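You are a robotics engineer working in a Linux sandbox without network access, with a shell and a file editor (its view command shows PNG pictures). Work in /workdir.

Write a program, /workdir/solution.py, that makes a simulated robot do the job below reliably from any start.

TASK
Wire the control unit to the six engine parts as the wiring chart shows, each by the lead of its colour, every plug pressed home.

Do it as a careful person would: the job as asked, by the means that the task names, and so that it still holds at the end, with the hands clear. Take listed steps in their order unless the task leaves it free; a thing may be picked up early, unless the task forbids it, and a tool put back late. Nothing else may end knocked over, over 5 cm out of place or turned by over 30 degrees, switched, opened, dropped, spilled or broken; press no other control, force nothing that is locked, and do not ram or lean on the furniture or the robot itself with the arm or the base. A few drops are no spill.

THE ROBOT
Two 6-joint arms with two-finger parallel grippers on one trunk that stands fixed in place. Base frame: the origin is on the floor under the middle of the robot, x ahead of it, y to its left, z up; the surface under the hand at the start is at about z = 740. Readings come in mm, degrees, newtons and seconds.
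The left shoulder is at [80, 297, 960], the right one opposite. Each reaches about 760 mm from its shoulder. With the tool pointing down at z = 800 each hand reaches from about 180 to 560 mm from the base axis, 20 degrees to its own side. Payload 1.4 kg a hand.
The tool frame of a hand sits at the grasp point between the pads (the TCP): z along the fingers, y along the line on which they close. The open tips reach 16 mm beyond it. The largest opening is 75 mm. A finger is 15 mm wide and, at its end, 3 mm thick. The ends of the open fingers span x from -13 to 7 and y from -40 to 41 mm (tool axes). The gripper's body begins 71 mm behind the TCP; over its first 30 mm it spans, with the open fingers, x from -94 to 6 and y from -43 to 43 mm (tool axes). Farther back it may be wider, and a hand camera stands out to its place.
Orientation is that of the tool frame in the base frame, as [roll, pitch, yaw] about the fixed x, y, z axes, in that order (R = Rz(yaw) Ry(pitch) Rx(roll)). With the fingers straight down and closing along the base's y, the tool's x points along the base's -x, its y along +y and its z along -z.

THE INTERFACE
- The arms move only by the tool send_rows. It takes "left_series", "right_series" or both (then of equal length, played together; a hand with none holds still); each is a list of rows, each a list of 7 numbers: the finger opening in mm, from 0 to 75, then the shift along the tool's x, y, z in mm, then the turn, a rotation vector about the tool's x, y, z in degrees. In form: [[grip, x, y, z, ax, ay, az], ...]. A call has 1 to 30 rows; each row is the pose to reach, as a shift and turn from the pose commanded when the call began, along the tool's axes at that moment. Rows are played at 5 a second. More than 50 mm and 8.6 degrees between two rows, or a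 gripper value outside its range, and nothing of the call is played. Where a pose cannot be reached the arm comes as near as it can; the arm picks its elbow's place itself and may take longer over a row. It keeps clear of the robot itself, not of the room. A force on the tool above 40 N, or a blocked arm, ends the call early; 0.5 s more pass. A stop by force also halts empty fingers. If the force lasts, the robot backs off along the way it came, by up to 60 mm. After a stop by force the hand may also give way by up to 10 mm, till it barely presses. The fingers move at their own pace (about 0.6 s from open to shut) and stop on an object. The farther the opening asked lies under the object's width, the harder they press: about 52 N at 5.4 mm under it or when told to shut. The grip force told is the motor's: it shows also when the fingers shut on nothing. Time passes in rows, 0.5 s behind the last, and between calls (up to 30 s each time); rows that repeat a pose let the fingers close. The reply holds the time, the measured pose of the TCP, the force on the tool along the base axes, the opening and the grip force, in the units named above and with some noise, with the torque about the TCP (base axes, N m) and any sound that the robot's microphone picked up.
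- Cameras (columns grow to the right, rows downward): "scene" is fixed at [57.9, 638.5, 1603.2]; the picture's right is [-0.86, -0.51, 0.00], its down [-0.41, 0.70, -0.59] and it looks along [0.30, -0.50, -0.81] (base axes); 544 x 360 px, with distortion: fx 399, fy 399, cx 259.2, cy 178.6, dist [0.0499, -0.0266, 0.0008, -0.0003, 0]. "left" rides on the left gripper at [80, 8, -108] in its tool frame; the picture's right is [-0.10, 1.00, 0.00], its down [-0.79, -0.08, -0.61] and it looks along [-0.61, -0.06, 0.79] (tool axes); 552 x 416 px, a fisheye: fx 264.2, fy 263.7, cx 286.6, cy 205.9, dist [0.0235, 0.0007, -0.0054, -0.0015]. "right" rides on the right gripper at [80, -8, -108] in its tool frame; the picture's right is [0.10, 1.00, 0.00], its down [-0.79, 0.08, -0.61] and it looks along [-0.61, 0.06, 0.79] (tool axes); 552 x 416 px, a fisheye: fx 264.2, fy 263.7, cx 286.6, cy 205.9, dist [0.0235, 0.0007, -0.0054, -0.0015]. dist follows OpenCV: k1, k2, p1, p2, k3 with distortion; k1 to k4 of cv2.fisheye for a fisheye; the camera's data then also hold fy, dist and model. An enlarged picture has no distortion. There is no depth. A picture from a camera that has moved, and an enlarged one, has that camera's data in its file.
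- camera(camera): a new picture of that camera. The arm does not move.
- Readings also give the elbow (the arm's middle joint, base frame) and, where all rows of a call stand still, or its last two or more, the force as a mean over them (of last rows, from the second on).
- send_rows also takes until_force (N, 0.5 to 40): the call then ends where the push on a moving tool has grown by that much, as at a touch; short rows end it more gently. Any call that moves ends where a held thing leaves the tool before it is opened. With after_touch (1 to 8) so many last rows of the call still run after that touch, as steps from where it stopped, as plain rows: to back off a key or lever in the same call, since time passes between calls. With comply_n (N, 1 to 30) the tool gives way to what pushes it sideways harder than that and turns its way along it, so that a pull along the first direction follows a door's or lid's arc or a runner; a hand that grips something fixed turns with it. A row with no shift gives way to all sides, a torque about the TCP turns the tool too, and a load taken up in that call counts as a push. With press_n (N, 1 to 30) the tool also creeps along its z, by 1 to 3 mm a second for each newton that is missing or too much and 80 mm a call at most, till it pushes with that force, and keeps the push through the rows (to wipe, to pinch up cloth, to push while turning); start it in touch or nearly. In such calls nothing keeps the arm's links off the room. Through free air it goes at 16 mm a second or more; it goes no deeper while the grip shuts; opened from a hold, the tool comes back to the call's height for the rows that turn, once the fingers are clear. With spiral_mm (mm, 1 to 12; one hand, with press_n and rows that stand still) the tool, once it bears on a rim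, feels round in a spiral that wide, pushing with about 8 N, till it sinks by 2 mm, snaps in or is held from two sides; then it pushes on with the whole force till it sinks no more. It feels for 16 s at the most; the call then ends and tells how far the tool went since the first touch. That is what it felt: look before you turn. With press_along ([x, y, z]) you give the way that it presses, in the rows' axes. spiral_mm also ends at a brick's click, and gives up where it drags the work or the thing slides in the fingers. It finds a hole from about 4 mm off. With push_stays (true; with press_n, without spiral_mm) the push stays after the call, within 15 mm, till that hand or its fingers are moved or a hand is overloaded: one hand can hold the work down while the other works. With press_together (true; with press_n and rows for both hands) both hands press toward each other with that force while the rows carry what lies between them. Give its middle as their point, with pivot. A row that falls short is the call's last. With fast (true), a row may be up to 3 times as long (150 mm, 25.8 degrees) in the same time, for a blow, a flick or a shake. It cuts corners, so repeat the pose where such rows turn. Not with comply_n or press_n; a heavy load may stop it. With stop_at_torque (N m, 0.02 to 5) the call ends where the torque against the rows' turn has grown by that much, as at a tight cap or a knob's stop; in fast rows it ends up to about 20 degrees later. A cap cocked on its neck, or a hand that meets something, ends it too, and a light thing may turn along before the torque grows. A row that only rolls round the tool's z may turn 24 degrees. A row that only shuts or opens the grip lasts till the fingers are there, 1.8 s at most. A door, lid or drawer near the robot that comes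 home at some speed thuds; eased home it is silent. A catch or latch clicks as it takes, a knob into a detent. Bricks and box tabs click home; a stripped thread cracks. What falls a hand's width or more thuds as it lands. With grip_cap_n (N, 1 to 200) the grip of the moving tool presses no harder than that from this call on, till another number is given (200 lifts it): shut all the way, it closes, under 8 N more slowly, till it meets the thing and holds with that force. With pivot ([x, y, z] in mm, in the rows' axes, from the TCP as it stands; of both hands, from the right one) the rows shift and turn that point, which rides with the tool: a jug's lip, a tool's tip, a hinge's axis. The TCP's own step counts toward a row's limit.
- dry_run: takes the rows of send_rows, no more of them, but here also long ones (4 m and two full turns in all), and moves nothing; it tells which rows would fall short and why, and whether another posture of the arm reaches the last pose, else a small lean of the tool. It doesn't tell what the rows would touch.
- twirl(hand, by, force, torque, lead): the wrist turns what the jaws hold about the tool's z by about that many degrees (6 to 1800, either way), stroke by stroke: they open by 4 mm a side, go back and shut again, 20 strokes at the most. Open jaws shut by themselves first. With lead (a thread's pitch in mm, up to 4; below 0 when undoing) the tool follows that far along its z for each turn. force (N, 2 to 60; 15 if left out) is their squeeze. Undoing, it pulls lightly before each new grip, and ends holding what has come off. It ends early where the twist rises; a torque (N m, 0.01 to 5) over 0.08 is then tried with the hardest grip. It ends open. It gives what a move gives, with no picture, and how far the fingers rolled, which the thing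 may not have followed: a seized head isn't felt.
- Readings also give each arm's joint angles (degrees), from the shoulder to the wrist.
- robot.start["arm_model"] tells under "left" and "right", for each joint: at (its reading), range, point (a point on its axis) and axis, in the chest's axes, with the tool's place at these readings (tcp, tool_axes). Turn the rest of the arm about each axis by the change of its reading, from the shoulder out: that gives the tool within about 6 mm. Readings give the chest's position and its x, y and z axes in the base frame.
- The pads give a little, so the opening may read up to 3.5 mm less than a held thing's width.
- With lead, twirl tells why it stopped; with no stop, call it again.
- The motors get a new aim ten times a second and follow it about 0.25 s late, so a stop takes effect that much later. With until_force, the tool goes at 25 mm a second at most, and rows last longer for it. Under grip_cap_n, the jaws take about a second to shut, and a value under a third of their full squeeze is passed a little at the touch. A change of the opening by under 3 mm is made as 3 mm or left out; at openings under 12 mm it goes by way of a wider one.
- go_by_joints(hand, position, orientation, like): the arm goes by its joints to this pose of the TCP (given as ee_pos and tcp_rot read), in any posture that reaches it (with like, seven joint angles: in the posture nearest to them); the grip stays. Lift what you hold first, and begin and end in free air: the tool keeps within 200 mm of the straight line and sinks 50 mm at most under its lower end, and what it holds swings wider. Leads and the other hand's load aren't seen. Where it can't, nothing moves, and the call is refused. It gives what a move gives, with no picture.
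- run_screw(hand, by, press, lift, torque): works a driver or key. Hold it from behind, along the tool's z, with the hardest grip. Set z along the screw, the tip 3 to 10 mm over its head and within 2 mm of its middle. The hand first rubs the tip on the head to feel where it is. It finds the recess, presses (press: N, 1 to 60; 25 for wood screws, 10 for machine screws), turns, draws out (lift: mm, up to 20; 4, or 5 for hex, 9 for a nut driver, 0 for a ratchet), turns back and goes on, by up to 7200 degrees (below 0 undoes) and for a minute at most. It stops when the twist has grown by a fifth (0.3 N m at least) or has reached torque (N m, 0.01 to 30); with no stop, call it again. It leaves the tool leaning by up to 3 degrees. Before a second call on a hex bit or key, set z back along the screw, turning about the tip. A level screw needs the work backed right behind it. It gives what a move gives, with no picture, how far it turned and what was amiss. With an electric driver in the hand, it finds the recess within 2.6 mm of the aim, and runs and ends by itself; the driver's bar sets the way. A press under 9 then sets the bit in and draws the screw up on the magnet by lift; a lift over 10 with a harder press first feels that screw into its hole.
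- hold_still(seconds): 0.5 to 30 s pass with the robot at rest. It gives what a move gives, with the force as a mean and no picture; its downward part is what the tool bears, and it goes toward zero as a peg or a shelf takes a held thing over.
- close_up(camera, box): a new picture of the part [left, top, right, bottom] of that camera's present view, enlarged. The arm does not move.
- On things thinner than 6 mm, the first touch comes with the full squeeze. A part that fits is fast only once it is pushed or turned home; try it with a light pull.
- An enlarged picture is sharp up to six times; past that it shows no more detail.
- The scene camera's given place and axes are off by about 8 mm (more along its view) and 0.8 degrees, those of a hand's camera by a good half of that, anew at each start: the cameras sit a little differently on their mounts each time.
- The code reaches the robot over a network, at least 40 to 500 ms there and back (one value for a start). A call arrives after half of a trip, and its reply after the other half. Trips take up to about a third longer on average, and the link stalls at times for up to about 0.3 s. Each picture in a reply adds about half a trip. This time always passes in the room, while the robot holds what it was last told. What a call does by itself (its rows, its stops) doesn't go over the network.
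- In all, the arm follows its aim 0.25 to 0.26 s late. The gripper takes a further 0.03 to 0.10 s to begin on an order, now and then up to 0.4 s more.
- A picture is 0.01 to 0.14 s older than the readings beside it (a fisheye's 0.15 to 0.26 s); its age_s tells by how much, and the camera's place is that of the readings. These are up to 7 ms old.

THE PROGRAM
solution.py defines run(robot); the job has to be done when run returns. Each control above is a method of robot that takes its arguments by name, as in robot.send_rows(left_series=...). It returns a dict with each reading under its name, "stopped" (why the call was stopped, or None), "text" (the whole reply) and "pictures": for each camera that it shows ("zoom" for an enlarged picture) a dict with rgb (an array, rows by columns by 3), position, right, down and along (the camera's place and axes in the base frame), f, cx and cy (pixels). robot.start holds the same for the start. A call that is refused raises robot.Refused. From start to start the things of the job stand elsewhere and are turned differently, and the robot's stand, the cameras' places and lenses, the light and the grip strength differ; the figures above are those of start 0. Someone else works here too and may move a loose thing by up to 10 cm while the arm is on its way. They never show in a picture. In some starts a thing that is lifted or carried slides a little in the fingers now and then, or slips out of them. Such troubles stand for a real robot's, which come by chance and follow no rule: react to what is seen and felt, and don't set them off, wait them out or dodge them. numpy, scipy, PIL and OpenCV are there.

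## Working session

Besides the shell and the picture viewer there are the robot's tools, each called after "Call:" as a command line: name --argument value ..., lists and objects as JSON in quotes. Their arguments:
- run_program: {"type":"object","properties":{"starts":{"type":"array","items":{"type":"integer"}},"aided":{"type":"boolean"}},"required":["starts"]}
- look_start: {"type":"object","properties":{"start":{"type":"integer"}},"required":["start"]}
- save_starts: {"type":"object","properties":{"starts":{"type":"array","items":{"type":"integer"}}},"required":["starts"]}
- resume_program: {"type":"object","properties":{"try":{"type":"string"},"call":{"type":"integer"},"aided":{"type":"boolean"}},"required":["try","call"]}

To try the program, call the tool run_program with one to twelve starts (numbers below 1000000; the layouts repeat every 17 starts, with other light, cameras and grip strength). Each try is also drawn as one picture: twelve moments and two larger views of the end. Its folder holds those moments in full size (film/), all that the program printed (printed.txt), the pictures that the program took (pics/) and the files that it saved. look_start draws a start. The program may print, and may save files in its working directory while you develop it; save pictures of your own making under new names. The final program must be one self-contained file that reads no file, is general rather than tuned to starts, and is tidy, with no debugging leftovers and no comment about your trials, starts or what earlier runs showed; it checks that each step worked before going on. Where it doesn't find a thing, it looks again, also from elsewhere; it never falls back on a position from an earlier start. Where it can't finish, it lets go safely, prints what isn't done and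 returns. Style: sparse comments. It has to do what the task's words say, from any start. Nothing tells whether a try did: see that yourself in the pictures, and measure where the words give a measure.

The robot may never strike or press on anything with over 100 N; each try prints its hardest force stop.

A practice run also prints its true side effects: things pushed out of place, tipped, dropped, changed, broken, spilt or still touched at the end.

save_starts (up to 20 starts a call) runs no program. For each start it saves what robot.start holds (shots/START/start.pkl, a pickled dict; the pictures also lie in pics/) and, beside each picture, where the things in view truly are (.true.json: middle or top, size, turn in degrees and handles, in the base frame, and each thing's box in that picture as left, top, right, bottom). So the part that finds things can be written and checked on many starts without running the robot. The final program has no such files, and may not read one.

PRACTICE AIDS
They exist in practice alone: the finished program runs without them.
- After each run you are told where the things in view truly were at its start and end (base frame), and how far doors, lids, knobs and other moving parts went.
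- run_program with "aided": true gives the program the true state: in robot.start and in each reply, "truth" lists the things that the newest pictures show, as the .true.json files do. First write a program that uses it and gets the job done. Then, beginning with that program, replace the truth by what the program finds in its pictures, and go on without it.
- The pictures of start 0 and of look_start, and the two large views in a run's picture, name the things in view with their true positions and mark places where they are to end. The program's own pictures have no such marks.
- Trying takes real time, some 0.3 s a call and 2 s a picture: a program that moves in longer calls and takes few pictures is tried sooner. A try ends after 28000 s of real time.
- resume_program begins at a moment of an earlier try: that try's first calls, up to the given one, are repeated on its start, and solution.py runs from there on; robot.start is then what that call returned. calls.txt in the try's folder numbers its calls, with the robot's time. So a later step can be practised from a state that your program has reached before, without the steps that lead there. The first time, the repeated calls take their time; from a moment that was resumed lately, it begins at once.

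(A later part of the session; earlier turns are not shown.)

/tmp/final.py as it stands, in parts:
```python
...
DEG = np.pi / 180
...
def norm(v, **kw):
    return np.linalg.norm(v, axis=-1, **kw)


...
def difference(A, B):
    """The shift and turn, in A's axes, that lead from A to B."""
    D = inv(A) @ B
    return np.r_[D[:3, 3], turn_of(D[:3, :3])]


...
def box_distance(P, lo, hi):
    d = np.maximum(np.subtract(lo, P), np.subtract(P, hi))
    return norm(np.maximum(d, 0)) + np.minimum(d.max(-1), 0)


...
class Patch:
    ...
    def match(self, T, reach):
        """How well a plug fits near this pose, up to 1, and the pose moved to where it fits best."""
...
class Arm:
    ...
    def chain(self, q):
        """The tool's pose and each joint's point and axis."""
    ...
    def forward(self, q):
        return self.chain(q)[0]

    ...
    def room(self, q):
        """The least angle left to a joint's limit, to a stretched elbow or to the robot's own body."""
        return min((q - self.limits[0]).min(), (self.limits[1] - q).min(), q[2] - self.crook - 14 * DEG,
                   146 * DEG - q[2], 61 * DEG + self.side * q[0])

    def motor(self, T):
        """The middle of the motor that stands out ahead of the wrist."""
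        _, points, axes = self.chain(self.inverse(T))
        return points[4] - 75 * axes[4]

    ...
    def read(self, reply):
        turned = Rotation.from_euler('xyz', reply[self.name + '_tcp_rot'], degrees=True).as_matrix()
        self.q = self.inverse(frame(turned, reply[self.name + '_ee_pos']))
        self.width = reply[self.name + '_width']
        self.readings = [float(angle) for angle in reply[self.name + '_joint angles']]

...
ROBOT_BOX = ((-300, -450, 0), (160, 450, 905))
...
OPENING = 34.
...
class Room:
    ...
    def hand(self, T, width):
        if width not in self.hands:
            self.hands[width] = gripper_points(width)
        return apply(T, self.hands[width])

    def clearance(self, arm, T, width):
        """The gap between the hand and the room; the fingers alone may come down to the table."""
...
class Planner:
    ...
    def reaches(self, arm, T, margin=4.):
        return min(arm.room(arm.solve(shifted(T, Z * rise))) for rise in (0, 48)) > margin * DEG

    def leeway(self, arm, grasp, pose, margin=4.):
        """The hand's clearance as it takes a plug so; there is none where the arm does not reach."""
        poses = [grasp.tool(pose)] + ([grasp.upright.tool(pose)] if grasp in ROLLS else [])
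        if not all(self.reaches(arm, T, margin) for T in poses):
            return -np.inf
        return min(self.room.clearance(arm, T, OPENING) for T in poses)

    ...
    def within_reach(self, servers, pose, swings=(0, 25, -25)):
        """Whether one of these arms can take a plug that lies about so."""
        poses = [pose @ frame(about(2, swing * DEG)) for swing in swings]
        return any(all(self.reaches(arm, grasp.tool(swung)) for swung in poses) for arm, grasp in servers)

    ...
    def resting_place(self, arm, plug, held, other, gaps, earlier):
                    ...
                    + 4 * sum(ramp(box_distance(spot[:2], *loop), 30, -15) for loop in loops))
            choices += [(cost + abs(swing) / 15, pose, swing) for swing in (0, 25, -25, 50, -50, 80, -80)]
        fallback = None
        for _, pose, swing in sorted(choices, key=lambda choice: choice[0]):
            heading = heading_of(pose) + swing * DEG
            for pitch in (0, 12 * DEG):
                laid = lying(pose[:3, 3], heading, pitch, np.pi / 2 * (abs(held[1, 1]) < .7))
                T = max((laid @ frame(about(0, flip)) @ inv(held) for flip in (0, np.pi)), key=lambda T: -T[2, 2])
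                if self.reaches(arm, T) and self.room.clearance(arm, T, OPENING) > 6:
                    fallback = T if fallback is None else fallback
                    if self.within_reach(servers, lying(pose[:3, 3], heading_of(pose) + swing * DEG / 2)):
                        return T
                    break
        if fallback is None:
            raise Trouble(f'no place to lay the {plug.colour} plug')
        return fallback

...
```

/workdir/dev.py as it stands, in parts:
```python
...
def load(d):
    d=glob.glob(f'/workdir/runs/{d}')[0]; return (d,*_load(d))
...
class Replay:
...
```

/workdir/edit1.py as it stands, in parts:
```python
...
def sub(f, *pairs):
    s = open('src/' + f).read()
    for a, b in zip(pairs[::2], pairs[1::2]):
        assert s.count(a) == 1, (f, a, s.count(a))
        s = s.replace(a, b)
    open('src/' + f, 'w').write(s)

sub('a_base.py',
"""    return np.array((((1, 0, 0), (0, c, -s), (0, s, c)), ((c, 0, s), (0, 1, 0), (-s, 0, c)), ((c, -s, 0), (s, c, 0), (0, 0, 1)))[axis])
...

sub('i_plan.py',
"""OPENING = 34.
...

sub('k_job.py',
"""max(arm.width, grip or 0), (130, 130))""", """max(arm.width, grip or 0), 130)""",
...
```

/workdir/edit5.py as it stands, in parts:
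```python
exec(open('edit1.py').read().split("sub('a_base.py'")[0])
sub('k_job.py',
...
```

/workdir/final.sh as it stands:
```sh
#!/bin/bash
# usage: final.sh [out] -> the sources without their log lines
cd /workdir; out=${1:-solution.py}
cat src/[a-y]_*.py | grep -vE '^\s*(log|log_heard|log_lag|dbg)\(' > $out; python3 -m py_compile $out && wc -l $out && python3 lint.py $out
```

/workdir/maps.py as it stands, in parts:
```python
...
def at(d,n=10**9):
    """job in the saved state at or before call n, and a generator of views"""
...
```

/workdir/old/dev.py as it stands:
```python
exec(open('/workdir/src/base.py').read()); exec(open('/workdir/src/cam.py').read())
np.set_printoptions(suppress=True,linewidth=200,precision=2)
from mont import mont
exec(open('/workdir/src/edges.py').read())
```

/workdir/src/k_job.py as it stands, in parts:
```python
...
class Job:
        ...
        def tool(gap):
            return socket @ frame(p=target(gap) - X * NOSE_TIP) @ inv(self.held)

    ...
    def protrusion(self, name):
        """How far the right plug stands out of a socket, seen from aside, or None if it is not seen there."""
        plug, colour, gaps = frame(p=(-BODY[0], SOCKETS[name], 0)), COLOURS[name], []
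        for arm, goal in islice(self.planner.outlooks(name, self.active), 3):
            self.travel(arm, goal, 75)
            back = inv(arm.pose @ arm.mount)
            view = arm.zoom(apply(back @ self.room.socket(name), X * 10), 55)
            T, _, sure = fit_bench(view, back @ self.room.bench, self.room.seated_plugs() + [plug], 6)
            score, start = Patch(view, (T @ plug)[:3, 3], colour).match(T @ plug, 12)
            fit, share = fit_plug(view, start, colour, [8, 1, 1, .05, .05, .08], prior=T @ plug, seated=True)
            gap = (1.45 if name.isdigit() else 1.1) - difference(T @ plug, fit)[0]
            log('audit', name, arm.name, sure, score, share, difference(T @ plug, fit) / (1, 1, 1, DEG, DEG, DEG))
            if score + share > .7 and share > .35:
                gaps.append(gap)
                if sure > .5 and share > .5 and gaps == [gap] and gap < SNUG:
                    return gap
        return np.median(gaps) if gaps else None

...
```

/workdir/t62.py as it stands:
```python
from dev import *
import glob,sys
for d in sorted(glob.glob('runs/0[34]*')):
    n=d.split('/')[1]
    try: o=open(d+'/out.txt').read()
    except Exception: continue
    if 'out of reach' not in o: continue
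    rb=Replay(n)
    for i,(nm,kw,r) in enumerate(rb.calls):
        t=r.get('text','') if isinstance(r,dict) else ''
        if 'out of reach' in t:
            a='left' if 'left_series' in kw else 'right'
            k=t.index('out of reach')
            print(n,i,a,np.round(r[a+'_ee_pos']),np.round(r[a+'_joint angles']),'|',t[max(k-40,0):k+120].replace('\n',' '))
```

```bash
cd /workdir; cat src/j_lay.py
```

```text
# ---------------------------------------------------------------- moving leads by their cables

ORDER = ['red', 'blue', 'green', 'yellow', 'white', 'orange']
PINCH_OPENING = 22.
PINCH_POINT = np.array([2., 0, 13])
HAIRPIN = 225.
SPLAY = 33.
Move = namedtuple('Move', 'colour pinch path plugs passing')


def loop_area(colour):
    """The part of the map that a lead needs for being wired."""
    ys = [SOCKETS[name] for name in CHART[colour]]
    return (-np.sqrt(LEAD ** 2 - np.ptp(ys) ** 2) / 2 + 10, min(ys) - 20), (0, max(ys) + 20)


def within(places, area):
    return ramp(box_distance(places, *area), 10, -40)


def covered(view, room, colour, stretch):
    """Over what length a stretch of cable is hidden in an enlarged picture. A plug counts as half hidden."""
    if len(stretch) < 5:
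        return 4.
    across = unit(np.gradient(stretch, axis=0))[:, ::-1] * (1, -1)
    places = stretch[:, None] + np.arange(-8, 8.1, .5)[:, None] * across[:, None]
    points = apply(inv(view.pose) @ room.bench, np.dstack([places, np.full(places.shape[:2], 4 - SOCKET_HEIGHT)]))
    widths = gaussian_filter1d(likeness(sample(view.rgb, view.project(points)), colour).sum(1), 1)
    return ramp(widths, .7 * min(np.percentile(widths, 70), 10) + .1, 0).sum()


def dangling(room, arm, stops):
    """Joint angles that hold a cable at these points and headings, the tool swung outward as far as needed."""
    path = []
    for point, heading in stops:
        azimuth = bearing(point - arm.base)
        for swing in (*range(0, 56, 5), -10, -20):
            R = tool_axes(azimuth, swing * DEG) @ about(2, azimuth - heading)
            T = frame(R, point - R @ PINCH_POINT)
            q = arm.solve(T)
            if arm.room(q) > (8 if 0 <= swing < 40 else 4) * DEG and room.clearance(arm, T, PINCH_OPENING) > 8:
                path.append(q)
                break
        else:
            return None
    return path


def levelled(arm, start, end):
    """Joint angles from start to end on which a swinging hand does not dip."""
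    shares = np.linspace(0, 1, 5)
    poses = [arm.true_pose(start + (end - start) * share) for share in shares]
    heights = np.array([apply(T, PINCH_POINT)[2] for T in poses])
    dips = np.maximum(np.interp(shares, (0, 1), heights[[0, -1]]) - heights, 0)
    return [arm.solve(shifted(T, Z * dip)) for T, dip in zip(poses, dips)][1:]


class Pinch:
    """A way to take a lead by its cable, so many steps along a leg from the plug."""

    def __init__(self, room, arm, leg, step, heading, tilt, plugs):
        self.arm, self.shape, self.length = arm, leg[step - 2:step + 3], step * STRIDE
        self.place, self.point = leg[step], room.on_table(leg[step])
        self.heading, self.toward = heading_of(room.bench) + heading, unit(room.on_table(plugs) - self.point)
        self.angle = wrap(bearing(self.toward) - self.heading)
        R = tool_axes(self.heading, tilt)
        corner = (7, 0, 16) if tilt > 0 else (-4.3, 0, 16)
        self.pose = frame(R, self.point - R @ corner - np.sign(tilt) * 4 * np.r_[compass(self.heading), 0])


class Layouts:
    """Every way to lay a lead out: where the pinch ends, and the heading from there to the plugs."""

    def __init__(self, length, splay):
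        grid = np.mgrid[-280:36:15, -590:591:15, 0:360:10].reshape(3, -1).T
        end, heading = grid[:, :2].astype(float), wrap(grid[:, 2] * DEG)
        tips = end + (length + 15) * compass(heading)
        keep = (box_distance(tips, (-255, -570), (-50, 570)) < 0) & (bench_gap(end) > 45)
        self.length, self.end, self.heading = length, end[keep], heading[keep]
        self.plugs = self.places(length + np.array([-30, -5, 20]), (-splay - 12, -splay + 10, splay - 10, splay + 12))
        cables = self.places(np.linspace(0, length - 50, 6), (-.8 * splay, .8 * splay))
        self.whole = np.concatenate([self.plugs, cables], 1)
        self.middle = self.plugs.mean(1)
        self.exposure = (2 * ramp(np.minimum(edge_gap(self.whole), bench_gap(self.whole)).min(1), 30, 0)
                         + 5 * ramp(edge_gap(self.plugs).min(1), 55, 10))

    def places(self, alongs, sides):
        ahead, left = compass(self.heading), compass(self.heading + np.pi / 2)
        return np.stack([self.end + along * ahead + side * left for along in alongs for side in sides], 1)

    def in_base(self, room, along):
        return self.places([along], [0])[:, 0] @ room.bench[:2, :2].T + room.bench[:2, 3]

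    def overlap(self, gaps):
        near = ramp(on_map(gaps, self.whole), 25, 5)
        return near.mean(1) + near.max(1) / 2


class Mover:
    """Plans how a loose lead, or the free end of one that is plugged in, is lifted and laid out elsewhere."""

    def __init__(self, planner, survey):
        self.planner, self.room, self.survey = planner, planner.room, survey
        self.legs = {colour: survey.legs(colour) for colour in CHART if self.room.free_sockets(colour)}
        self.loose = [colour for colour, legs in self.legs.items() if legs and len(self.room.free_sockets(colour)) == 2]

    def course(self, colour):
        """A loose lead's legs from their plugs' noses on, in steps of a millimetre."""
        for leg in self.legs[colour]:
            leg = np.r_[[leg[0] + unit(leg[0] - leg[4]) * NOSE[0]], leg]
            lengths = np.r_[0, NOSE[0] + STRIDE * np.arange(len(leg) - 1)]
            yield np.stack([np.interp(np.arange(lengths[-1]), lengths, axis) for axis in leg.T], -1)

    def crossings(self, a, b):
        """Where two leads meet, with the stretch of each one's cable round that place."""
        def stretch(leg, k):
            return leg[max(k - 25, 48):k + 26] if k > 44 else []

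        found = []
        for one in self.course(a):
            radii = np.interp(np.arange(len(one)), (0, 10, 30, 36), (3, 7, 7, 1.25))
            for two in self.course(b):
                apart = norm(one[:, None] - two) - radii[:, None] - radii
                while apart.min() < 0:
                    i, j = np.unravel_index(apart.argmin(), apart.shape)
                    if all(norm(one[i] - place) > 20 for place, _, _ in found):
                        found.append((one[i], stretch(one, i), stretch(two, j)))
                    apart[max(i - 30, 0):i + 31] = np.inf
        return found

    def must_cross(self, colour):
        """The last leads wait at the right: one from the start, the other before any loop blocks the middle."""
        earlier = self.earlier(colour)
        return bool(earlier) and (colour == ORDER[-1] or colour == ORDER[-2] and loop_area(earlier[0])[0][1] < 0)

    def earlier(self, colour):
        return [other for other in ORDER[:ORDER.index(colour)] if other in self.legs]

    def needed(self, colour):
        """The parts of the map that a waiting lead has to keep out of, the most pressing first."""
        areas = [loop_area(other) for other in self.earlier(colour)]
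        return [((-400, areas[-1][0][1]), (200, 700))] if self.must_cross(colour) else areas

    def blockers(self, colour):
        """The loose leads that have to go before this one is wired."""
        areas = {other: self.needed(other)[0] if self.must_cross(other) else loop_area(colour)
                 for other in reversed(ORDER) if other in self.loose and other != colour}
        return [other for other, area in areas.items() if within(np.vstack(self.legs[other]), area).mean() > .2]

    def pinches(self, arm, colour, avoid):
        """The best pinch with the plugs to the tool's left, and the best with them to its right, and their costs."""
        own, gaps = self.survey.cables[colour], self.survey.gaps(set(CHART) - {colour})
        wanted, span = (LEAD / 2, 170) if colour in self.loose else (90, 70)
        sites = []
        for leg in self.legs[colour]:
            seen = on_map(own, leg)
            for step in range(9, len(leg) - 2):
                place, off, along = leg[step], abs(step * STRIDE - wanted), bearing(leg[step + 2] - leg[step - 2])
                if off > span or seen[step - 2:step + 3].mean() <= .45 or seen[5:step].mean() <= .5:
                    continue
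                beside = leg[step - 1:step + 2, None] + np.outer((-15, -10, 10, 15), compass(along + np.pi / 2))
                cost = (off / 20 + 9 * ramp(on_map(gaps, place), 24, 8) + 5 * on_map(own, beside).max()
                        + 9 * ramp(min(edge_gap(place), bench_gap(place) - 6), 14, 2)
                        + 6 * ramp(self.room.overhang(place), 45, 15)
                        + 4 * sum(norm(place - other) < 25 for other in avoid))
                sites.append((cost, leg, step, along))
        best, plugs = {}, np.mean([leg[0] for leg in self.legs[colour]], 0)
        for cost, leg, step, along in sorted(sites, key=lambda site: site[0]):
            for heading in (along, along + np.pi):
                for tilt in (10, 2, 20, 30, -8, -16):
                    pinch = Pinch(self.room, arm, leg, step, heading, tilt * DEG, plugs)
                    price = cost + abs(tilt - 10) / 20
                    if (price < best.get(pinch.angle > 0, [np.inf])[0] and self.planner.reaches(arm, pinch.pose, 3)
                            and self.room.clearance(arm, pinch.pose, PINCH_OPENING) > 5):
                        best[pinch.angle > 0] = price, pinch
        return best.values()

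    def peel(self, pinch, length):
        """Stops that lift a lead off the table without dragging its plugs far."""
        height = min(length + 78, 370)
        for share in (1, .6, .3, 0):
            stops = [(pinch.point + pinch.toward * length * ahead * share + Z * height * rise, pinch.heading)
                     for ahead, rise in ((0, .12), (.2, .4), (.45, .7), (.65, 1))]
            for (point, _), gap in zip(stops, (35, 60, 70, 70)):
                point[0] = np.clip(point[0], self.room.bench[0, 3] + NEAR_EDGE + gap, self.room.bench[0, 3] - gap)
            if dangling(self.room, pinch.arm, stops):
                return stops
        return None

    def laying(self, pinch, angle, top, end, heading, length):
        """Stops from the lifted lead on: across, then down and backward so that it comes to lie straight."""
        heading, end = heading_of(self.room.bench) + heading, self.room.on_table(end)
        down = [(end + np.r_[compass(heading) * ahead, rise], heading - angle) for ahead, rise in
                ((length + 15, top[2] - TABLE), (length + 15, length + 40), (.72 * length, .92 * length),
                 (.36 * length, .62 * length), (.1 * length, .25 * length), (0, 12))]
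        across = np.linspace(top, down[0][0], 4)
        azimuths = bearing(across - pinch.arm.base)
        twists = wrap(np.array([pinch.heading - azimuths[0], down[0][1] - azimuths[3]]))
        return [(across[k], azimuths[k] + np.interp(k, (0, 3), twists)) for k in (1, 2)] + down

    def layout_cost(self, colour, layouts, staged):
        """The cost of lying so: ready to be wired, or waiting clear of the leads that come earlier."""
        others, earlier = set(CHART) - {colour}, self.earlier(colour)
        gaps, middle = self.survey.gaps(others), layouts.middle
        sockets = np.array([(-35, SOCKETS[name]) for name in self.room.free_sockets(colour)])
        far = norm(middle[:, None] - sockets)
        cost = (layouts.exposure + (2 if staged else 4) * layouts.overlap(gaps)
                + 6 * layouts.overlap(self.survey.gaps(earlier)))
        if not staged:
            needed = [within(layouts.whole, area).mean(1) for area in self.needed(colour)] + [0 * cost]
            away = (layouts.whole[..., 1].mean(1) + TABLE_END) / 80 if self.must_cross(colour) else far.mean(1) / 400
            return (cost + away + 14 * needed[0] + 12 * np.max(needed, 0) + 2 * ramp(on_map(gaps, layouts.end), 40, 10)
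                    + 3 * ramp(edge_gap(layouts.whole).min(1), 45, 5))
        room = on_map(gaps, layouts.plugs)
        cost += (6 * ramp(room, 24, 2).mean(1) + 2 * ramp(room.min(1), 20, 0)
                 + 4 * ramp(layouts.plugs[..., 0].max(1), -60, -20)
                 + 2 * ramp(np.abs(layouts.heading), 45 * DEG, 120 * DEG)
                 + 8 * ramp(far.max(1), 280, 580) + far.min(1) / 200)
        for other in others - set(self.legs):
            cost += 10 * ramp(box_distance(layouts.plugs, *loop_area(other)).min(1), 30, -15)
        for name in set(CHART[colour]) & set(self.room.seated):
            start, slack = np.array([-60, SOCKETS[name]]), LEAD - layouts.length
            to_plug, to_pinch = norm(middle - start), norm(layouts.end - start)
            cost += (50 * ramp(np.maximum(to_plug + 40, to_pinch), slack - 110, slack - 60)
                     + 3 * ramp(to_plug - to_pinch, 0, -layouts.length)
                     + 5 * ramp(np.abs(middle[:, 1] - start[1]), 80, 30))
        return cost

    def passing_cost(self, colour, layouts, arm):
        """The cost of lying so that this arm can take the lead over."""
        gaps = self.survey.gaps(set(CHART) - {colour})
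        reach = layouts.in_base(self.room, 0) - arm.base[:2]
        return (6 + layouts.exposure + 3 * layouts.overlap(gaps) + 4 * ramp(on_map(gaps, layouts.end), 40, 10)
                + 30 * ramp(np.abs(norm(reach) - 340), 90, 120)
                + 30 * ramp(-arm.side * bearing(reach), 44 * DEG, 54 * DEG))

    def wirable(self, colour, middle, heading):
        """Whether plugs that lie so can be taken straight to their sockets."""
        names = sorted(self.room.free_sockets(colour), key=SOCKETS.get)
        places = [middle + side * SPLAY * (len(names) - 1) * compass(heading + np.pi / 2) for side in (-1, 1)]
        poses = [lying(self.room.on_table(place), heading_of(self.room.bench) + heading) for place in places]
        return all(self.planner.within_reach(self.planner.servers(name), pose, (0, 15, -15))
                   for name, pose in zip(names, poses))

    def routes(self, pinch, layouts, costs, whole, limit):
        """For each side to which the lead may be laid, the layouts that the arm seems to reach, the cheapest first."""
        arm, found = pinch.arm, []
        flips = whole and layouts.length < HAIRPIN + 32 and abs(np.sin(pinch.angle)) > .7
        reaches = [layouts.in_base(self.room, along) - arm.base[:2] for along in (0, layouts.length + 15)]
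        for angle, extra in ((pinch.angle, 0), (-pinch.angle, 1))[:1 + flips]:
            possible = np.all([(np.abs(norm(reach) - middle) < span) & (arm.side * bearing(reach) > -55 * DEG)
                               & (np.abs(wrap(layouts.heading - angle - bearing(reach))) < 110 * DEG)
                               for reach, middle, span in zip(reaches, (340, 380), (125, 190))], 0)
            indices = np.nonzero(possible & (costs + extra < limit))[0]
            found += [(costs[index] + extra, index, angle) for index in indices]
        return sorted(found)[:2500]

    def plan(self, colour, staged, may_pass, avoid):
        """The best move of a lead, or None. It may end short of its aim, where the other arm takes the lead over."""
        best, lowest, whole = None, 36, colour in self.loose
        for arm in self.planner.arms:
            for price, pinch in self.pinches(arm, colour, avoid):
                length = HAIRPIN + abs(pinch.length - LEAD / 2) if whole else pinch.length
                lift = self.peel(pinch, length)
                if not lift:
                    continue
                layouts = Layouts(length, SPLAY * whole)
                for passing in (False, True)[:1 + (may_pass and whole)]:
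                    if passing:
                        costs = self.passing_cost(colour, layouts, arm.partner) + price / 2
                    else:
                        costs = self.layout_cost(colour, layouts, staged) + price
                    for cost, index, angle in self.routes(pinch, layouts, costs, whole, lowest):
                        end, heading, middle = layouts.end[index], layouts.heading[index], layouts.middle[index]
                        if staged and not passing and not self.wirable(colour, middle, heading):
                            continue
                        stops = self.laying(pinch, angle, lift[-1][0], end, heading, length)
                        path = dangling(self.room, arm, stops[::-1])
                        if path:
                            best = Move(colour, pinch, dangling(self.room, arm, lift) + path[::-1], middle, passing)
                            lowest = cost
                            break
        return best

    def idle(self, move):
        """Whether a move would leave a lead about where it is."""
        return not move.passing and norm(np.mean([leg[0] for leg in self.legs[move.colour]], 0) - move.plugs) < 40
```

```bash
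cd /workdir; cat > t63.py <<'E'
from dev import *
import glob,sys
rows=[]
for d in ['045_start155','046_start206','049_start229','038_start104','038_start130','038_start63']:
    rb=Replay(d); job=Job(rb)
    for i,(nm,kw,r) in enumerate(rb.calls):
        t=r.get('text','') if isinstance(r,dict) else ''
        if "meet the robot's body" in t:
            arm=job.arms['right_series' in kw]; arm.read(r); T=arm.forward(arm.q)
            P=job.room.hand(T,34); dd=box_distance(P,*ROBOT_BOX); k=dd.argmin()
            _,pts,axes=arm.chain(arm.q)
            print(d,i,arm.name,np.round(T[:3,3]),'near',np.round(P[k]),'tool',np.round(job.room.hands[34][k]),round(dd[k],1),'minx',np.round(P[P[:,0].argmin()]),'wrist',np.round(pts[4]),'pitch',np.round(pts[3]),'motor',np.round(arm.motor(T)))
E
python3 t63.py; grep -n "CAMERA_BODY" src/*.py | head -3
```

```text
045_start155 843 left [231. 148. 780.] near [160.  82. 852.] tool [-94. -43. -62.] -0.3 minx [160.  82. 852.] wrist [246.  86. 940.] pitch [ 259.   71. 1011.] motor [293.  31. 920.]
045_start155 845 left [230. 149. 780.] near [159.  83. 853.] tool [-94. -43. -62.] -1.3 minx [159.  83. 853.] wrist [246.  86. 940.] pitch [ 259.   71. 1011.] motor [293.  32. 919.]
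045_start155 847 left [230. 149. 780.] near [159.  83. 853.] tool [-94. -43. -62.] -1.3 minx [159.  83. 853.] wrist [246.  86. 940.] pitch [ 259.   71. 1011.] motor [293.  32. 919.]
046_start206 234 right [257. -70. 797.] near [162. -77. 870.] tool [-94.  43. -62.] 1.7 minx [162. -77. 870.] wrist [237. -70. 968.] pitch [ 237.  -71. 1042.] motor [283. -10. 969.]
049_start229 1288 right [ 231. -101.  779.] near [ 160. -107.  876.] tool [-94.  43. -62.] -0.5 minx [ 160. -107.  876.] wrist [ 259. -101.  948.] pitch [ 270.  -91. 1021.] motor [311. -50. 933.]
049_start229 1306 right [ 240. -105.  761.] near [ 169. -111.  859.] tool [-94.  43. -62.] 9.4 minx [ 169. -111.  859.] wrist [ 269. -106.  931.] pitch [ 281.  -95. 1003.] motor [323. -56. 915.]
049_start229 1308 right [ 239. -104.  762.] near [ 168. -110.  859.] tool [-94.  43. -62.] 7.8 minx [ 168. -110.  859.] wrist [ 267. -105.  932.] pitch [ 279.  -94. 1004.] motor [321. -55. 916.]
049_start229 1471 right [ 232. -103.  782.] near [ 159. -117.  877.] tool [-94.  43. -62.] -0.6 minx [ 159. -117.  877.] wrist [ 257. -143.  947.] pitch [ 260. -141. 1021.] motor [316. -97. 943.]
049_start229 1489 right [ 238. -109.  764.] near [ 166. -121.  860.] tool [-94.  43. -62.] 6.3 minx [ 166. -121.  860.] wrist [ 265. -147.  929.] pitch [ 270. -144. 1003.] motor [ 325. -103.  923.]
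049_start229 1503 right [ 231. -104.  781.] near [ 158. -118.  876.] tool [-94.  43. -62.] -2.3 minx [ 158. -118.  876.] wrist [ 255. -145.  947.] pitch [ 258. -143. 1021.] motor [314. -99. 943.]
049_start229 1687 right [ 234. -110.  761.] near [ 170. -105.  864.] tool [-94.  43. -62.] 10.3 minx [ 170. -105.  864.] wrist [ 274. -125.  928.] pitch [ 284. -117. 1001.] motor [331. -79. 914.]
049_start229 1706 right [ 232. -110.  763.] near [ 166. -107.  864.] tool [-94.  43. -62.] 6.3 minx [ 166. -107.  864.] wrist [ 268. -130.  930.] pitch [ 277. -123. 1003.] motor [326. -83. 918.]
049_start229 1720 right [ 225. -107.  773.] near [ 162. -103.  875.] tool [-94.  43. -62.] 1.8 minx [ 162. -103.  875.] wrist [ 266. -124.  939.] pitch [ 276. -115. 1012.] motor [322. -76. 925.]
038_start104 1402 right [ 296. -201.  769.] near [ 153. -145.  859.] tool [ 108.   26. -140.] -7.3 minx [ 153. -145.  859.] wrist [ 294. -126.  924.] pitch [ 296. -125.  998.] motor [354. -81. 922.]
038_start130 648 right [ 229. -118.  833.] near [158. -48. 901.] tool [-94.  43. -62.] -2.4 minx [ 152.  -65. 1048.] wrist [ 211.  -95. 1002.] pitch [ 206. -101. 1076.] motor [ 255.  -35. 1010.]
038_start63 70 left [241. 154. 809.] near [177.  79. 886.] tool [-94. -44. -70.] 16.6 minx [177.  79. 886.] wrist [234. 122. 978.] pitch [ 233.  124. 1052.] motor [287.  69. 980.]
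src/a_base.py:133:CAMERA_BODY = ((62, -26, -140), (108, 26, -94))
src/f_room.py:22:    for (x0, y0, z0), (x1, y1, z1) in (((-94, -44, -210), (7, 44, -70)), CAMERA_BODY):
```

```bash
cd /workdir; cat > t64.py <<'E'
from maps import *
import glob,sys
out=[]
for d in sorted(glob.glob('runs/04[569]_start*')):
    n=d.split('/')[1]
    try: job,gen,rb=at(n)
    except Exception as e: continue
    prev={'left':75,'right':75}
    for i,(nm,kw,r) in enumerate(rb.calls):
        if nm!='send_rows' or 'left_width' not in r: continue
        a='right' if 'right_series' in kw else 'left'; arm=job.arms[a=='right']
        g=kw[a+'_series'][-1][0]
        bad="meet the robot's body" in r['text']
        if (g==0 and prev[a]>0) or bad:
            arm.read(r)
            gt=box_distance(job.room.hand(arm.pose,34),*ROBOT_BOX).min(); gr=box_distance(job.room.hand(arm.forward(arm.q),34),*ROBOT_BOX).min()
            out.append((gt,gr,bad,n,i,arm.width))
        prev[a]=g
print(len(out))
for o in sorted(out)[:45]: print(round(o[0],1),round(o[1],1),*o[2:])
E
python3 t64.py
```

```text
1021
1.7 1.7 True 046_start206 234 22.5
3.2 11.0 False 045_start111 563 2.9
3.4 -1.3 True 045_start155 845 30.4
3.4 -1.3 True 045_start155 847 30.4
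3.5 10.3 False 049_start228 442 3.2
4.3 -0.3 True 045_start155 843 21.5
4.5 -2.3 True 049_start229 1503 34.6
4.5 -1.1 False 045_start76 400 3.1
5.1 9.1 False 046_start210 414 3.3
5.4 8.0 False 045_start84 606 3.1
5.4 2.6 False 049_start236 836 2.3
5.8 -1.1 False 046_start206 480 2.7
6.2 1.5 False 049_start230 352 2.6
6.2 1.0 False 046_start211 797 2.9
6.2 -0.6 True 049_start229 1471 34.2
6.5 2.2 False 049_start223 150 2.7
6.6 8.7 False 045_start97 422 2.9
6.8 8.1 False 049_start231 453 2.5
7.3 8.7 False 045_start112 797 2.8
7.3 -0.5 True 049_start229 1288 33.6
7.3 -2.2 False 046_start213 408 2.8
7.3 13.9 False 046_start211 395 2.9
7.4 15.3 False 049_start230 657 3.1
7.5 9.1 False 049_start237 573 3.0
7.5 7.3 False 045_start181 398 2.9
7.5 13.4 False 045_start74 462 2.9
7.5 10.8 False 046_start215 44 3.0
7.6 9.4 False 045_start112 726 2.5
7.7 8.4 False 045_start112 999 2.5
7.9 15.0 False 046_start213 618 3.4
7.9 3.0 False 045_start111 392 3.1
8.2 8.4 False 049_start231 743 2.5
8.3 10.1 False 045_start155 1206 2.6
8.3 4.9 False 046_start213 439 3.1
8.3 0.8 False 045_start155 491 2.6
8.5 9.6 False 049_start223 337 3.0
8.7 4.7 False 045_start155 525 3.2
8.8 11.6 False 049_start228 505 3.0
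8.8 9.5 False 046_start205 805 3.2
8.9 14.5 False 046_start215 278 3.0
9.0 10.4 False 049_start223 990 2.7
9.1 8.4 False 046_start205 1135 3.1
9.2 7.8 False 049_start236 633 3.1
9.4 12.8 False 049_start222 497 3.1
9.6 11.6 False 046_start211 460 3.1
```

```bash
cd /workdir; sed -i 's/^for o in sorted(out)\[:45\]:/for o in [o for o in sorted(out) if o[5]>10 and o[0]<32]:/' t64.py; python3 t64.py; sed -n 120,145p src/a_base.py
```

```text
1021
1.7 1.7 True 046_start206 234 22.5
3.4 -1.3 True 045_start155 845 30.4
3.4 -1.3 True 045_start155 847 30.4
4.3 -0.3 True 045_start155 843 21.5
4.5 -2.3 True 049_start229 1503 34.6
6.2 -0.6 True 049_start229 1471 34.2
7.3 -0.5 True 049_start229 1288 33.6
10.0 1.8 True 049_start229 1720 34.2
12.9 6.3 True 049_start229 1489 34.6
14.0 6.3 True 049_start229 1706 34.2
15.1 7.8 True 049_start229 1308 31.4
16.6 9.4 True 049_start229 1306 34.2
18.2 10.3 True 049_start229 1687 34.2
24.0 30.4 False 046_start213 790 19.2
26.5 31.6 False 045_start181 464 21.1
27.7 28.8 False 046_start215 405 20.1
    rate = (P - eye) @ planes[:, :3].T
    t = -start / np.where(np.abs(rate) < 1e-9, 1e-9, rate)
    enter = np.where(rate < 0, t, 0).max(-1).clip(0)
    return enter < np.where(rate >= 0, t, 1).min(-1).clip(None, 1)


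def box_distance(P, lo, hi):
    d = np.maximum(np.subtract(lo, P), np.subtract(P, hi))
    return norm(np.maximum(d, 0)) + np.minimum(d.max(-1), 0)


# Cuts through a finger: tool z, the x of its sloping edge, its thickness.
FINGER = [(16, -4.3, 3), (-3, -22, 6.2), (-20, -38, 10.5), (-45, -66, 20), (-62, -94, 26)]
CAMERA_BODY = ((62, -26, -140), (108, 26, -94))
HAND_BODY = ((-96, -47, -250), (7, 47, -60))


def gripper_solids(width):
    solids = [corners(*HAND_BODY)]
    for side in (1, -1):
        for pair in zip(FINGER, FINGER[1:]):
            solids.append(np.array([(x, side * (width / 2 + y), z)
                                    for z, far, thick in pair for x in (7, far) for y in (0, thick)]))
    return solids
```

```bash
cd /workdir; cat t61.py; ls runs/049_start229 | head -20; tail -c 1500 runs/049_start229/printed.txt
```

```text
import glob,re,sys,numpy as np,collections
by=collections.defaultdict(list); runs=collections.defaultdict(list)
for d in sorted(sum([glob.glob('runs/'+r+'_*') for r in sys.argv[1:]],[])):
    prev=None
    for l in open(d+'/out.txt'):
        m=re.match(r'\[(\d+)\] audit (\S+) (\w+) (\S+) (\S+) (\S+) \[(.*)\]',l)
        if m:
            if prev!=m[2] and float(m[6])>.35: 
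                v=list(map(float,m[7].split())); by[m[2],m[3][0]].append((1.1-v[0],v[1],v[2],v[4],v[5],float(m[6]))); runs[d].append((m[2],1.1-v[0]))
            prev=m[2]
        elif 'TROUBLE' in l or 'STEP' in l: prev=None
for k,v in sorted(by.items()):
    v=np.array(v)
    if len(v)>3: print(k,len(v),np.percentile(v[:,0],[2,10,25,50,75,90,97]).round(2),np.median(v[:,1:],0).round(2))
A=np.vstack([v for k,v in by.items() if k[0].isdigit()]); B=np.vstack([v for k,v in by.items() if not k[0].isdigit()])
e=np.arange(-1,2.01,.2)
print(e.round(1)); print(np.histogram(A[:,0],e)[0]); print(np.histogram(B[:,0],e)[0])
for X in A,B:
    for lo,hi in((0,1),(1,2),(2,3),(3,9)):
        t=np.hypot(X[:,3],X[:,4]); m=(t>=lo)&(t<hi)&(X[:,0]<1.5); print(lo,hi,m.sum(),np.percentile(X[m,0],[5,25,50,75,95]).round(2))
calls.txt
film
film.png
log.pkl
out.txt
pics
printed.txt
solution.py
states.pkl
 the left arm stopped short: stopped in row 5 (left hand): the held thing left the tool; the commanded pose is now the measured one.
Heard a thud; checking the plugs.
Heard a pop; checking the plugs.
No plug is home in socket COIL.
No plug is home in socket COIL.
Heard a pop; checking the plugs.
No plug is home in socket 6.
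Trying again: the white plug is no longer there.
Trying again: the right arm stopped short: out of reach.
Trying again: the right arm stopped short: out of reach.
While freeing the hand: the right arm stopped short: out of reach.
Taking the plug out of socket 6 to start its lead afresh.
Trying again: no way to move the white lead.
Trying again: the right arm stopped short: out of reach.
Trying again: the right arm stopped short: out of reach.
Trying again: the right arm stopped short: out of reach.
Taking the plug out of socket 6 to start its lead afresh.
Trying again: no way to move the white lead.
Trying again: the right arm stopped short: out of reach.
Trying again: the right arm stopped short: out of reach.
Trying again: the right arm stopped short: out of reach.
Taking the plug out of socket 6 to start its lead afresh.
Trying again: no way to move the white lead.
Trying again: no way to move the white lead.
Trying again: no way to move the white lead.
Trying again: the white plug is not held squarely.
Trying again: the white plug is not held squarely.
Pressing the plug in socket 6 again.
Pressing the plug in socket 5 again.
All twelve plugs are home.
```

```bash
cd /workdir; python3 t61.py 049 046 045 | tail -12; grep -hE "audit (CRANK)" runs/049_start229/out.txt | tail -3;  grep -hE "audit (OXYGEN)" runs/049_start231/out.txt | tail -3; for f in runs/049_*/out.txt; do grep -E "\] audit " $f | tail -12 | python3 -c "
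import sys,re,numpy as np
for l in sys.stdin:
    m=re.match(r'\[(\d+)\] audit (\S+) (\w+) (\S+) (\S+) (\S+) \[(.*)\]',l)
    if m:
        v=list(map(float,m[7].split()))
        if np.hypot(v[4],v[5])>2.6: print('$f'[5:17],m[2],m[6],v)
"; done
```

```text
[-1.  -0.8 -0.6 -0.4 -0.2 -0.   0.2  0.4  0.6  0.8  1.   1.2  1.4  1.6
  1.8  2. ]
[  1  21  81 102  43  18   3   2   2   4   0   0   0   0   0]
[  0   1   2  18  96 102  31  15   2   6   1   2   1   3   1]
0 1 179 [-0.66 -0.5  -0.39 -0.27 -0.06]
1 2 89 [-0.61 -0.42 -0.27 -0.08  0.19]
2 3 5 [-0.22  0.09  0.29  0.69  0.9 ]
3 9 4 [0.53 0.75 0.85 0.87 0.9 ]
0 1 166 [-0.23 -0.09  0.03  0.16  0.49]
1 2 76 [-0.25 -0.09  0.03  0.12  0.36]
2 3 27 [-0.25 -0.15  0.15  0.46  0.55]
3 9 7 [-0.23  0.22  0.35  0.76  1.11]
[1055] audit CRANK left 0.75 0.65 0.81 [ 0.82 -0.09 -0.74  1.76  0.12 -2.44]
[2040] audit CRANK right 0.72 0.67 0.92 [ 0.41  1.1  -0.11 -1.74  0.02 -3.91]
[2104] audit CRANK left 0.74 0.35 0.59 [ 0.75  0.03 -0.53  0.96  0.72 -3.42]
[998] audit OXYGEN left 0.72 0.65 0.73 [ 0.84 -0.96  0.4   0.67  4.28  1.39]
049_start222 COIL 0.95 [1.25, 1.33, -0.13, -1.56, 2.8, -0.42]
049_start229 CRANK 0.59 [0.75, 0.03, -0.53, 0.96, 0.72, -3.42]
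049_start231 OXYGEN 0.73 [0.84, -0.96, 0.4, 0.67, 4.28, 1.39]
```

```bash
cd /workdir; cp -r src old/src049b; cat > edit6.py <<'E'
exec(open('edit1.py').read().split("sub('a_base.py'")[0])
sub('i_plan.py','''    def leeway(self, arm, grasp, pose, margin=4.):''','''    def gets_at(self, arm, T, margin=4.):
        """Whether the arm can go for a plug so; the robot stops a hand well short of its own body."""
        return self.reaches(arm, T, margin) and box_distance(self.room.hand(T, OPENING), *ROBOT_BOX).min() > 18 + margin

    def leeway(self, arm, grasp, pose, margin=4.):''')
sub('i_plan.py','if not all(self.reaches(arm, T, margin) for T in poses):','if not all(self.gets_at(arm, T, margin) for T in poses):')
sub('i_plan.py','all(self.reaches(arm, grasp.tool(swung)) for swung in poses)','all(self.gets_at(arm, grasp.tool(swung)) for swung in poses)')
sub('i_plan.py','if self.reaches(arm, T) and self.room.clearance(arm, T, OPENING) > 6:','if self.gets_at(arm, T) and self.room.clearance(arm, T, OPENING) > 6:')
sub('k_job.py','''            gap = (1.45 if name.isdigit() else 1.1) - difference(T @ plug, fit)[0]
''','''            off = difference(T @ plug, fit)
            gap = (1.45 if name.isdigit() else 1.1) - off[0] + max(norm(off[4:]) / DEG - 2, 0) / 4
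''')
sub('k_job.py','''"""How far the right plug stands out of a socket, seen from aside, or None if it is not seen there."""''','''"""How far the right plug stands out of a socket, cocking included, or None if it is not seen there."""''')
E
python3 edit6.py; diff -r src old/src049b; ./final.sh /tmp/final.py; cat resume.txt | tail -3; ./build.sh
```

```text
diff -r src/i_plan.py old/src049b/i_plan.py
81,84d80
<     def gets_at(self, arm, T, margin=4.):
<         """Whether the arm can go for a plug so; the robot stops a hand well short of its own body."""
<         return self.reaches(arm, T, margin) and box_distance(self.room.hand(T, OPENING), *ROBOT_BOX).min() > 18 + margin
< 
88c84
<         if not all(self.gets_at(arm, T, margin) for T in poses):
---
>         if not all(self.reaches(arm, T, margin) for T in poses):
110c106
<         return any(all(self.gets_at(arm, grasp.tool(swung)) for swung in poses) for arm, grasp in servers)
---
>         return any(all(self.reaches(arm, grasp.tool(swung)) for swung in poses) for arm, grasp in servers)
197c193
<                 if self.gets_at(arm, T) and self.room.clearance(arm, T, OPENING) > 6:
---
>                 if self.reaches(arm, T) and self.room.clearance(arm, T, OPENING) > 6:
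diff -r src/k_job.py old/src049b/k_job.py
475c475
<         """How far the right plug stands out of a socket, cocking included, or None if it is not seen there."""
---
>         """How far the right plug stands out of a socket, seen from aside, or None if it is not seen there."""
484,485c484
<             off = difference(T @ plug, fit)
<             gap = (1.45 if name.isdigit() else 1.1) - off[0] + max(norm(off[4:]) / DEG - 2, 0) / 4
---
>             gap = (1.45 if name.isdigit() else 1.1) - difference(T @ plug, fit)[0]
2342 /tmp/final.py
unused top ['run']
unused methods []
unused attrs set()
042_start69 964
046_start214 1132
042_start164 846
2486 solution.py
```

```bash
cd /workdir; cat src/z_dev.py | sed -n 40,107p; python3 -c "
import pickle
from dev import *
S=pickle.load(open('runs/049_start229/states.pkl','rb')); print([k for k in sorted(S) if 1100<k<1400])"; head -3 runs/049_start229/calls.txt; sed -n 1276,1284p runs/049_start229/calls.txt | cut -c1-150
```

```text
_ARM = 'errors aim way grip synced q width force readings sounds'.split()
def _dump(job):
    c = job.calibration; n = job.arms.index
    return copy.deepcopy(dict(arms=[{k: getattr(a, k) for k in _ARM} for a in job.arms], sights=[(n(s[0]), *s[1:]) for s in c.sights],
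        fingers={n(a): v for a, v in c.fingers.items()}, bench=c.bench, seated=job.room.seated, parked=[n(a) for a in job.parked], active=n(job.active),
        job={k: getattr(job, k) for k in 'staged passed expected laid tried counts layers'.split() if hasattr(job, k)}))
def _restore(job, s):
    A = job.arms; c = job.calibration
    for a, d in zip(A, s['arms']): a.__dict__.update(d)
    c.sights = [(A[x[0]], *x[1:]) for x in s['sights']]; c.fingers = {A[k]: v for k, v in s['fingers'].items()}; c.bench = s['bench']
    job.room.seated = s['seated']; job.parked = {A[k] for k in s['parked']}; job.active = A[s['active']]; job.__dict__.update(s['job'])

class Recorder:
    def __init__(s, robot, start, past):
        s.robot, s.start, s.Refused, s.calls, s.past = robot, start, robot.Refused, list(past), past
    def __getattr__(s, name):
        def call(**kw):
            try:
                r = getattr(s.robot, name)(**kw)
            except s.Refused as e:
                s.calls.append((name, kw, {'refused': str(e)})); raise
            s.calls.append((name, kw, _strip(r)))
            return r
        return call

_STATES = {}
_advance = Job.advance
def _adv(self, colour):
    _STATES[len(_REC.calls)] = _dump(self); log('STEP', colour)
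    return _advance(self, colour)
Job.advance = _adv
_audit = Job.audit
def _aud(self, names):
    _STATES[len(_REC.calls)] = _dump(self); log('STEP audit')
    return _audit(self, names)
Job.audit = _aud

_run = run
def run(robot):
    global _OUT, _REC
    start, past = robot.start, []
    if robot.start['time_s'] > 0:
        for line in open('/workdir/resume.txt'):
            d, n = line.split()
            start, past = _load('/workdir/runs/' + d); past = past[:int(n)]
            last = [c[2]['time_s'] for c in past if 'time_s' in c[2]][-1]
            if abs(last - robot.start['time_s']) < .2: break
        else: raise SystemError('no such state')
        states = pickle.load(open('/workdir/runs/' + d + '/states.pkl', 'rb'))
        known = max(k for k in states if k <= int(n))
        def prepare(job):
            _restore(job, states[known])
            if known != int(n):
                c = [c for c in past if c[0] == 'send_rows'][-1]
                for a in job.arms: a.read(c[2]); a.aim = a.q.copy(); a.synced = False
                job.active = job.arms[int('right_series' in c[1])]; job.parked = {job.active.partner}; job.active.sync()
            job.map = Survey(job.room)
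            if 'scenario' in globals(): scenario(job)
        Job.prepare = prepare
    _OUT = open('out.txt', 'w'); _REC = Recorder(robot, start, past)
    t = _time.process_time()
    try:
        _run(_REC)
    except Exception:
        print(traceback.format_exc()[-400:]); traceback.print_exc(file=_OUT)
    finally:
        log('cpu', _time.process_time() - t)
        pickle.dump((start, _REC.calls), open('log.pkl', 'wb')); pickle.dump(_STATES, open('states.pkl', 'wb')); _OUT.close()
[1122, 1130, 1167, 1200, 1247, 1279, 1291, 1311, 1334, 1347, 1395]
1 1.9 s send_rows
2 4.6 s send_rows
3 5.6 s go_by_joints
1276 2365.5 s send_rows
1277 2371.3 s send_rows
1278 2373.1 s send_rows
1279 2375.0 s send_rows
1280 2378.6 s send_rows
1281 2378.9 s camera
1282 2379.6 s close_up
1283 2386.9 s send_rows
1284 2388.1 s send_rows
```

```bash
cd /workdir; echo "049_start229 1279" >> resume.txt
```

```text
(no output)
```

Call:
resume_program --try "049_start229" --call 1279

```text
start 229: the program ran to its end; ended at 3002 s after 332 calls; force stops 0; side effects: none; picture: runs/050_start229/film.png
truly, at the start (base frame, mm): blue lead middle [406.0, -219.0, 743.0]; blue plug middle [414.0, -89.0, 747.0], turned -14.0 degrees; blue plug middle [459.0, -100.0, 747.0], turned -14.0 degrees; red lead middle [338.0, 121.0, 743.0]; red plug middle [374.0, 246.0, 747.0], turned -25.0 degrees; red plug middle [416.0, 225.0, 747.0], turned -27.0 degrees; yellow lead middle [269.0, -250.0, 743.0]; yellow plug middle [256.0, -121.0, 747.0], turned -5.0 degrees; yellow plug middle [302.0, -124.0, 747.0], turned -5.0 degrees; green lead middle [230.0, 474.0, 743.0]; green plug middle [244.0, 344.0, 747.0], turned -164.0 degrees; green plug middle [288.0, 357.0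, 747.0], turned -164.0 degrees; orange lead middle [334.0, 134.0, 743.0]; orange plug middle [262.0, 27.0, 747.0], turned 160.0 degrees; orange plug middle [304.0, 6.0, 747.0], turned 156.0 degrees; white lead middle [465.0, 481.0, 743.0]
truly, at the end (base frame, mm): blue lead middle [359.0, 320.0, 764.0]; blue plug middle [479.0, 406.0, 788.0], turned -90.0 degrees; blue plug middle [479.0, 240.0, 788.0], turned -90.0 degrees; red lead middle [380.0, 352.0, 766.0]; red plug middle [479.0, 200.0, 788.0], turned 90.0 degrees; red plug middle [479.0, 502.0, 788.0], turned 90.0 degrees; yellow lead middle [362.0, 64.0, 764.0]; yellow plug middle [479.0, 160.0, 788.0], turned -90.0 degrees; yellow plug middle [479.0, -36.0, 788.0], turned -90.0 degrees; green lead middle [378.0, 219.0, 767.0]; green plug middle [479.0, 316.0, 788.0], turned -90.0 degrees; green plug middle [479.0, 120.0, 788.0], turned -90.0 degrees; orange lead middle [382.0, -78.0, 770.0]; orange plug middle [479.0, -222.0, 788.0], turned -91.0 degrees; orange plug middle [479.0, 80.0, 788.0], turned -90.0 degrees; white lead middle [414.0, -76.0, 783.0]
Trying again: the white plug is not held squarely.
Trying again: the right arm stopped short: out of reach.
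Taking the plug out of socket 6 to start its lead afresh.
Trying again: no way to move the white lead.
Trying again: the fingers do not get down beside the white plug.
Pressing the plug in socket CRANK again.
Pressing the plug in socket 5 again.
All twelve plugs are home.
```

```bash
cd /workdir; grep -E "PLAN|TROUBLE|SEATED|heard|best|grip|lay" runs/050_start229/out.txt | cut -c1-150 | head -60; grep -E "\] audit " runs/050_start229/out.txt | cut -c1-110 | grep -E "CRANK| 5 | 6 |COIL"; sed -i "s/for d in \[.*\]:/for d in ['050_start229']:/" t63.py; python3 t63.py; python3 t62.py >/dev/null
```

```text
[1282] best 4.47 COIL
[1282] PLAN white [-256.76 -259.03] 152.03 right (31 False 20) COIL 4.47
[1291] grip 20.5
[1291] TROUBLE the white plug is not held squarely
[1297] best 6.22 COIL
[1297] PLAN white [-258.99 -263.95] 157.82 right (38 False 10) COIL 6.22
[1305] TROUBLE the right arm stopped short: out of reach
[1316] TROUBLE unplug 6
[1322] lay [ -85. -240.] [2.19 0.   0.  ] 18.9
[1343] TROUBLE no way to move the white lead
[1347] best 7.69 6
[1347] PLAN white [ -82.46 -240.74] -34.1 right (23 False 0) 6 7.69
[1355] grip 18.9
[1377] SEATED 6
[1380] best inf None
[1391] PLAN stage white right [-185.76 -205.8 ] [-230.71 -235.74]
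[1415] best 7.47 COIL
[1415] PLAN white [-245.44 -270.57] 159.33 right (23 False 20) COIL 7.47
[1418] best 3.4 COIL
[1418] PLAN white [-254.45 -273.7 ] 156.51 right (31 False 20) COIL 3.4
[1425] TROUBLE the fingers do not get down beside the white plug
[1430] best 8.46 COIL
[1430] PLAN white [-246.35 -273.15] 156.7 right (23 False 20) COIL 8.46
[1433] best inf None
[1445] PLAN stage white right [-159.04 -299.28] [-220. -250.]
[1467] best 1.78 COIL
[1467] PLAN white [-249.97 -249.12] 136.56 right (31 False 10) COIL 1.78
[1476] grip 19.5
[1519] SEATED COIL
[1533] TROUBLE audit CRANK 1.15
[1556] TROUBLE audit 5 1.5
[1525] audit COIL right 0.73 0.62 0.86 [ 1.59  0.61 -0.58 -3.    0.82  0.38]
[1527] audit CRANK right 0.75 0.69 0.89 [ 0.39  1.14 -0.14 -1.09  0.4  -3.96]
[1530] audit CRANK left 0.76 0.66 0.81 [ 0.83 -0.03 -0.71  1.97  0.01 -2.56]
[1533] audit CRANK right 0.97 0.67 0.63 [ 0.22  0.81  0.1   0.53  0.52 -3.03]
[1547] audit CRANK left 0.73 0.66 0.77 [ 1.24 -0.72 -0.1   2.07  0.92  0.52]
[1549] audit 6 left 0.93 0.44 0.69 [ 1.46  0.14 -0.58  0.09 -0.76 -0.19]
[1551] audit 5 left 0.94 0.26 0.62 [-0.    0.39 -0.45 -0.76 -2.34 -1.08]
[1553] audit 5 left 0.93 0.15 0.71 [ 0.13 -0.09 -0.6  -0.72 -2.31 -0.  ]
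[1556] audit 5 right 0.95 -0.13 0.71 [ 0.18 -0.04 -0.72 -0.96 -2.09  0.02]
[1570] audit 5 left 0.94 0.13 0.63 [ 1.28 -0.21  0.07  0.24  0.31 -0.63]
[1589] audit COIL left 0.79 0.59 0.79 [ 1.01 -0.46 -0.4   0.6   0.07 -0.08]
[1591] audit CRANK left 0.73 0.66 0.77 [ 1.16 -0.71 -0.1   1.82  0.88  0.69]
[1593] audit 6 left 0.92 0.42 0.7 [ 1.44  0.14 -0.56  0.02 -0.73 -0.21]
[1595] audit 5 left 0.95 0.28 0.6 [ 1.27 -0.26  0.04 -0.37  0.39 -0.71]
```

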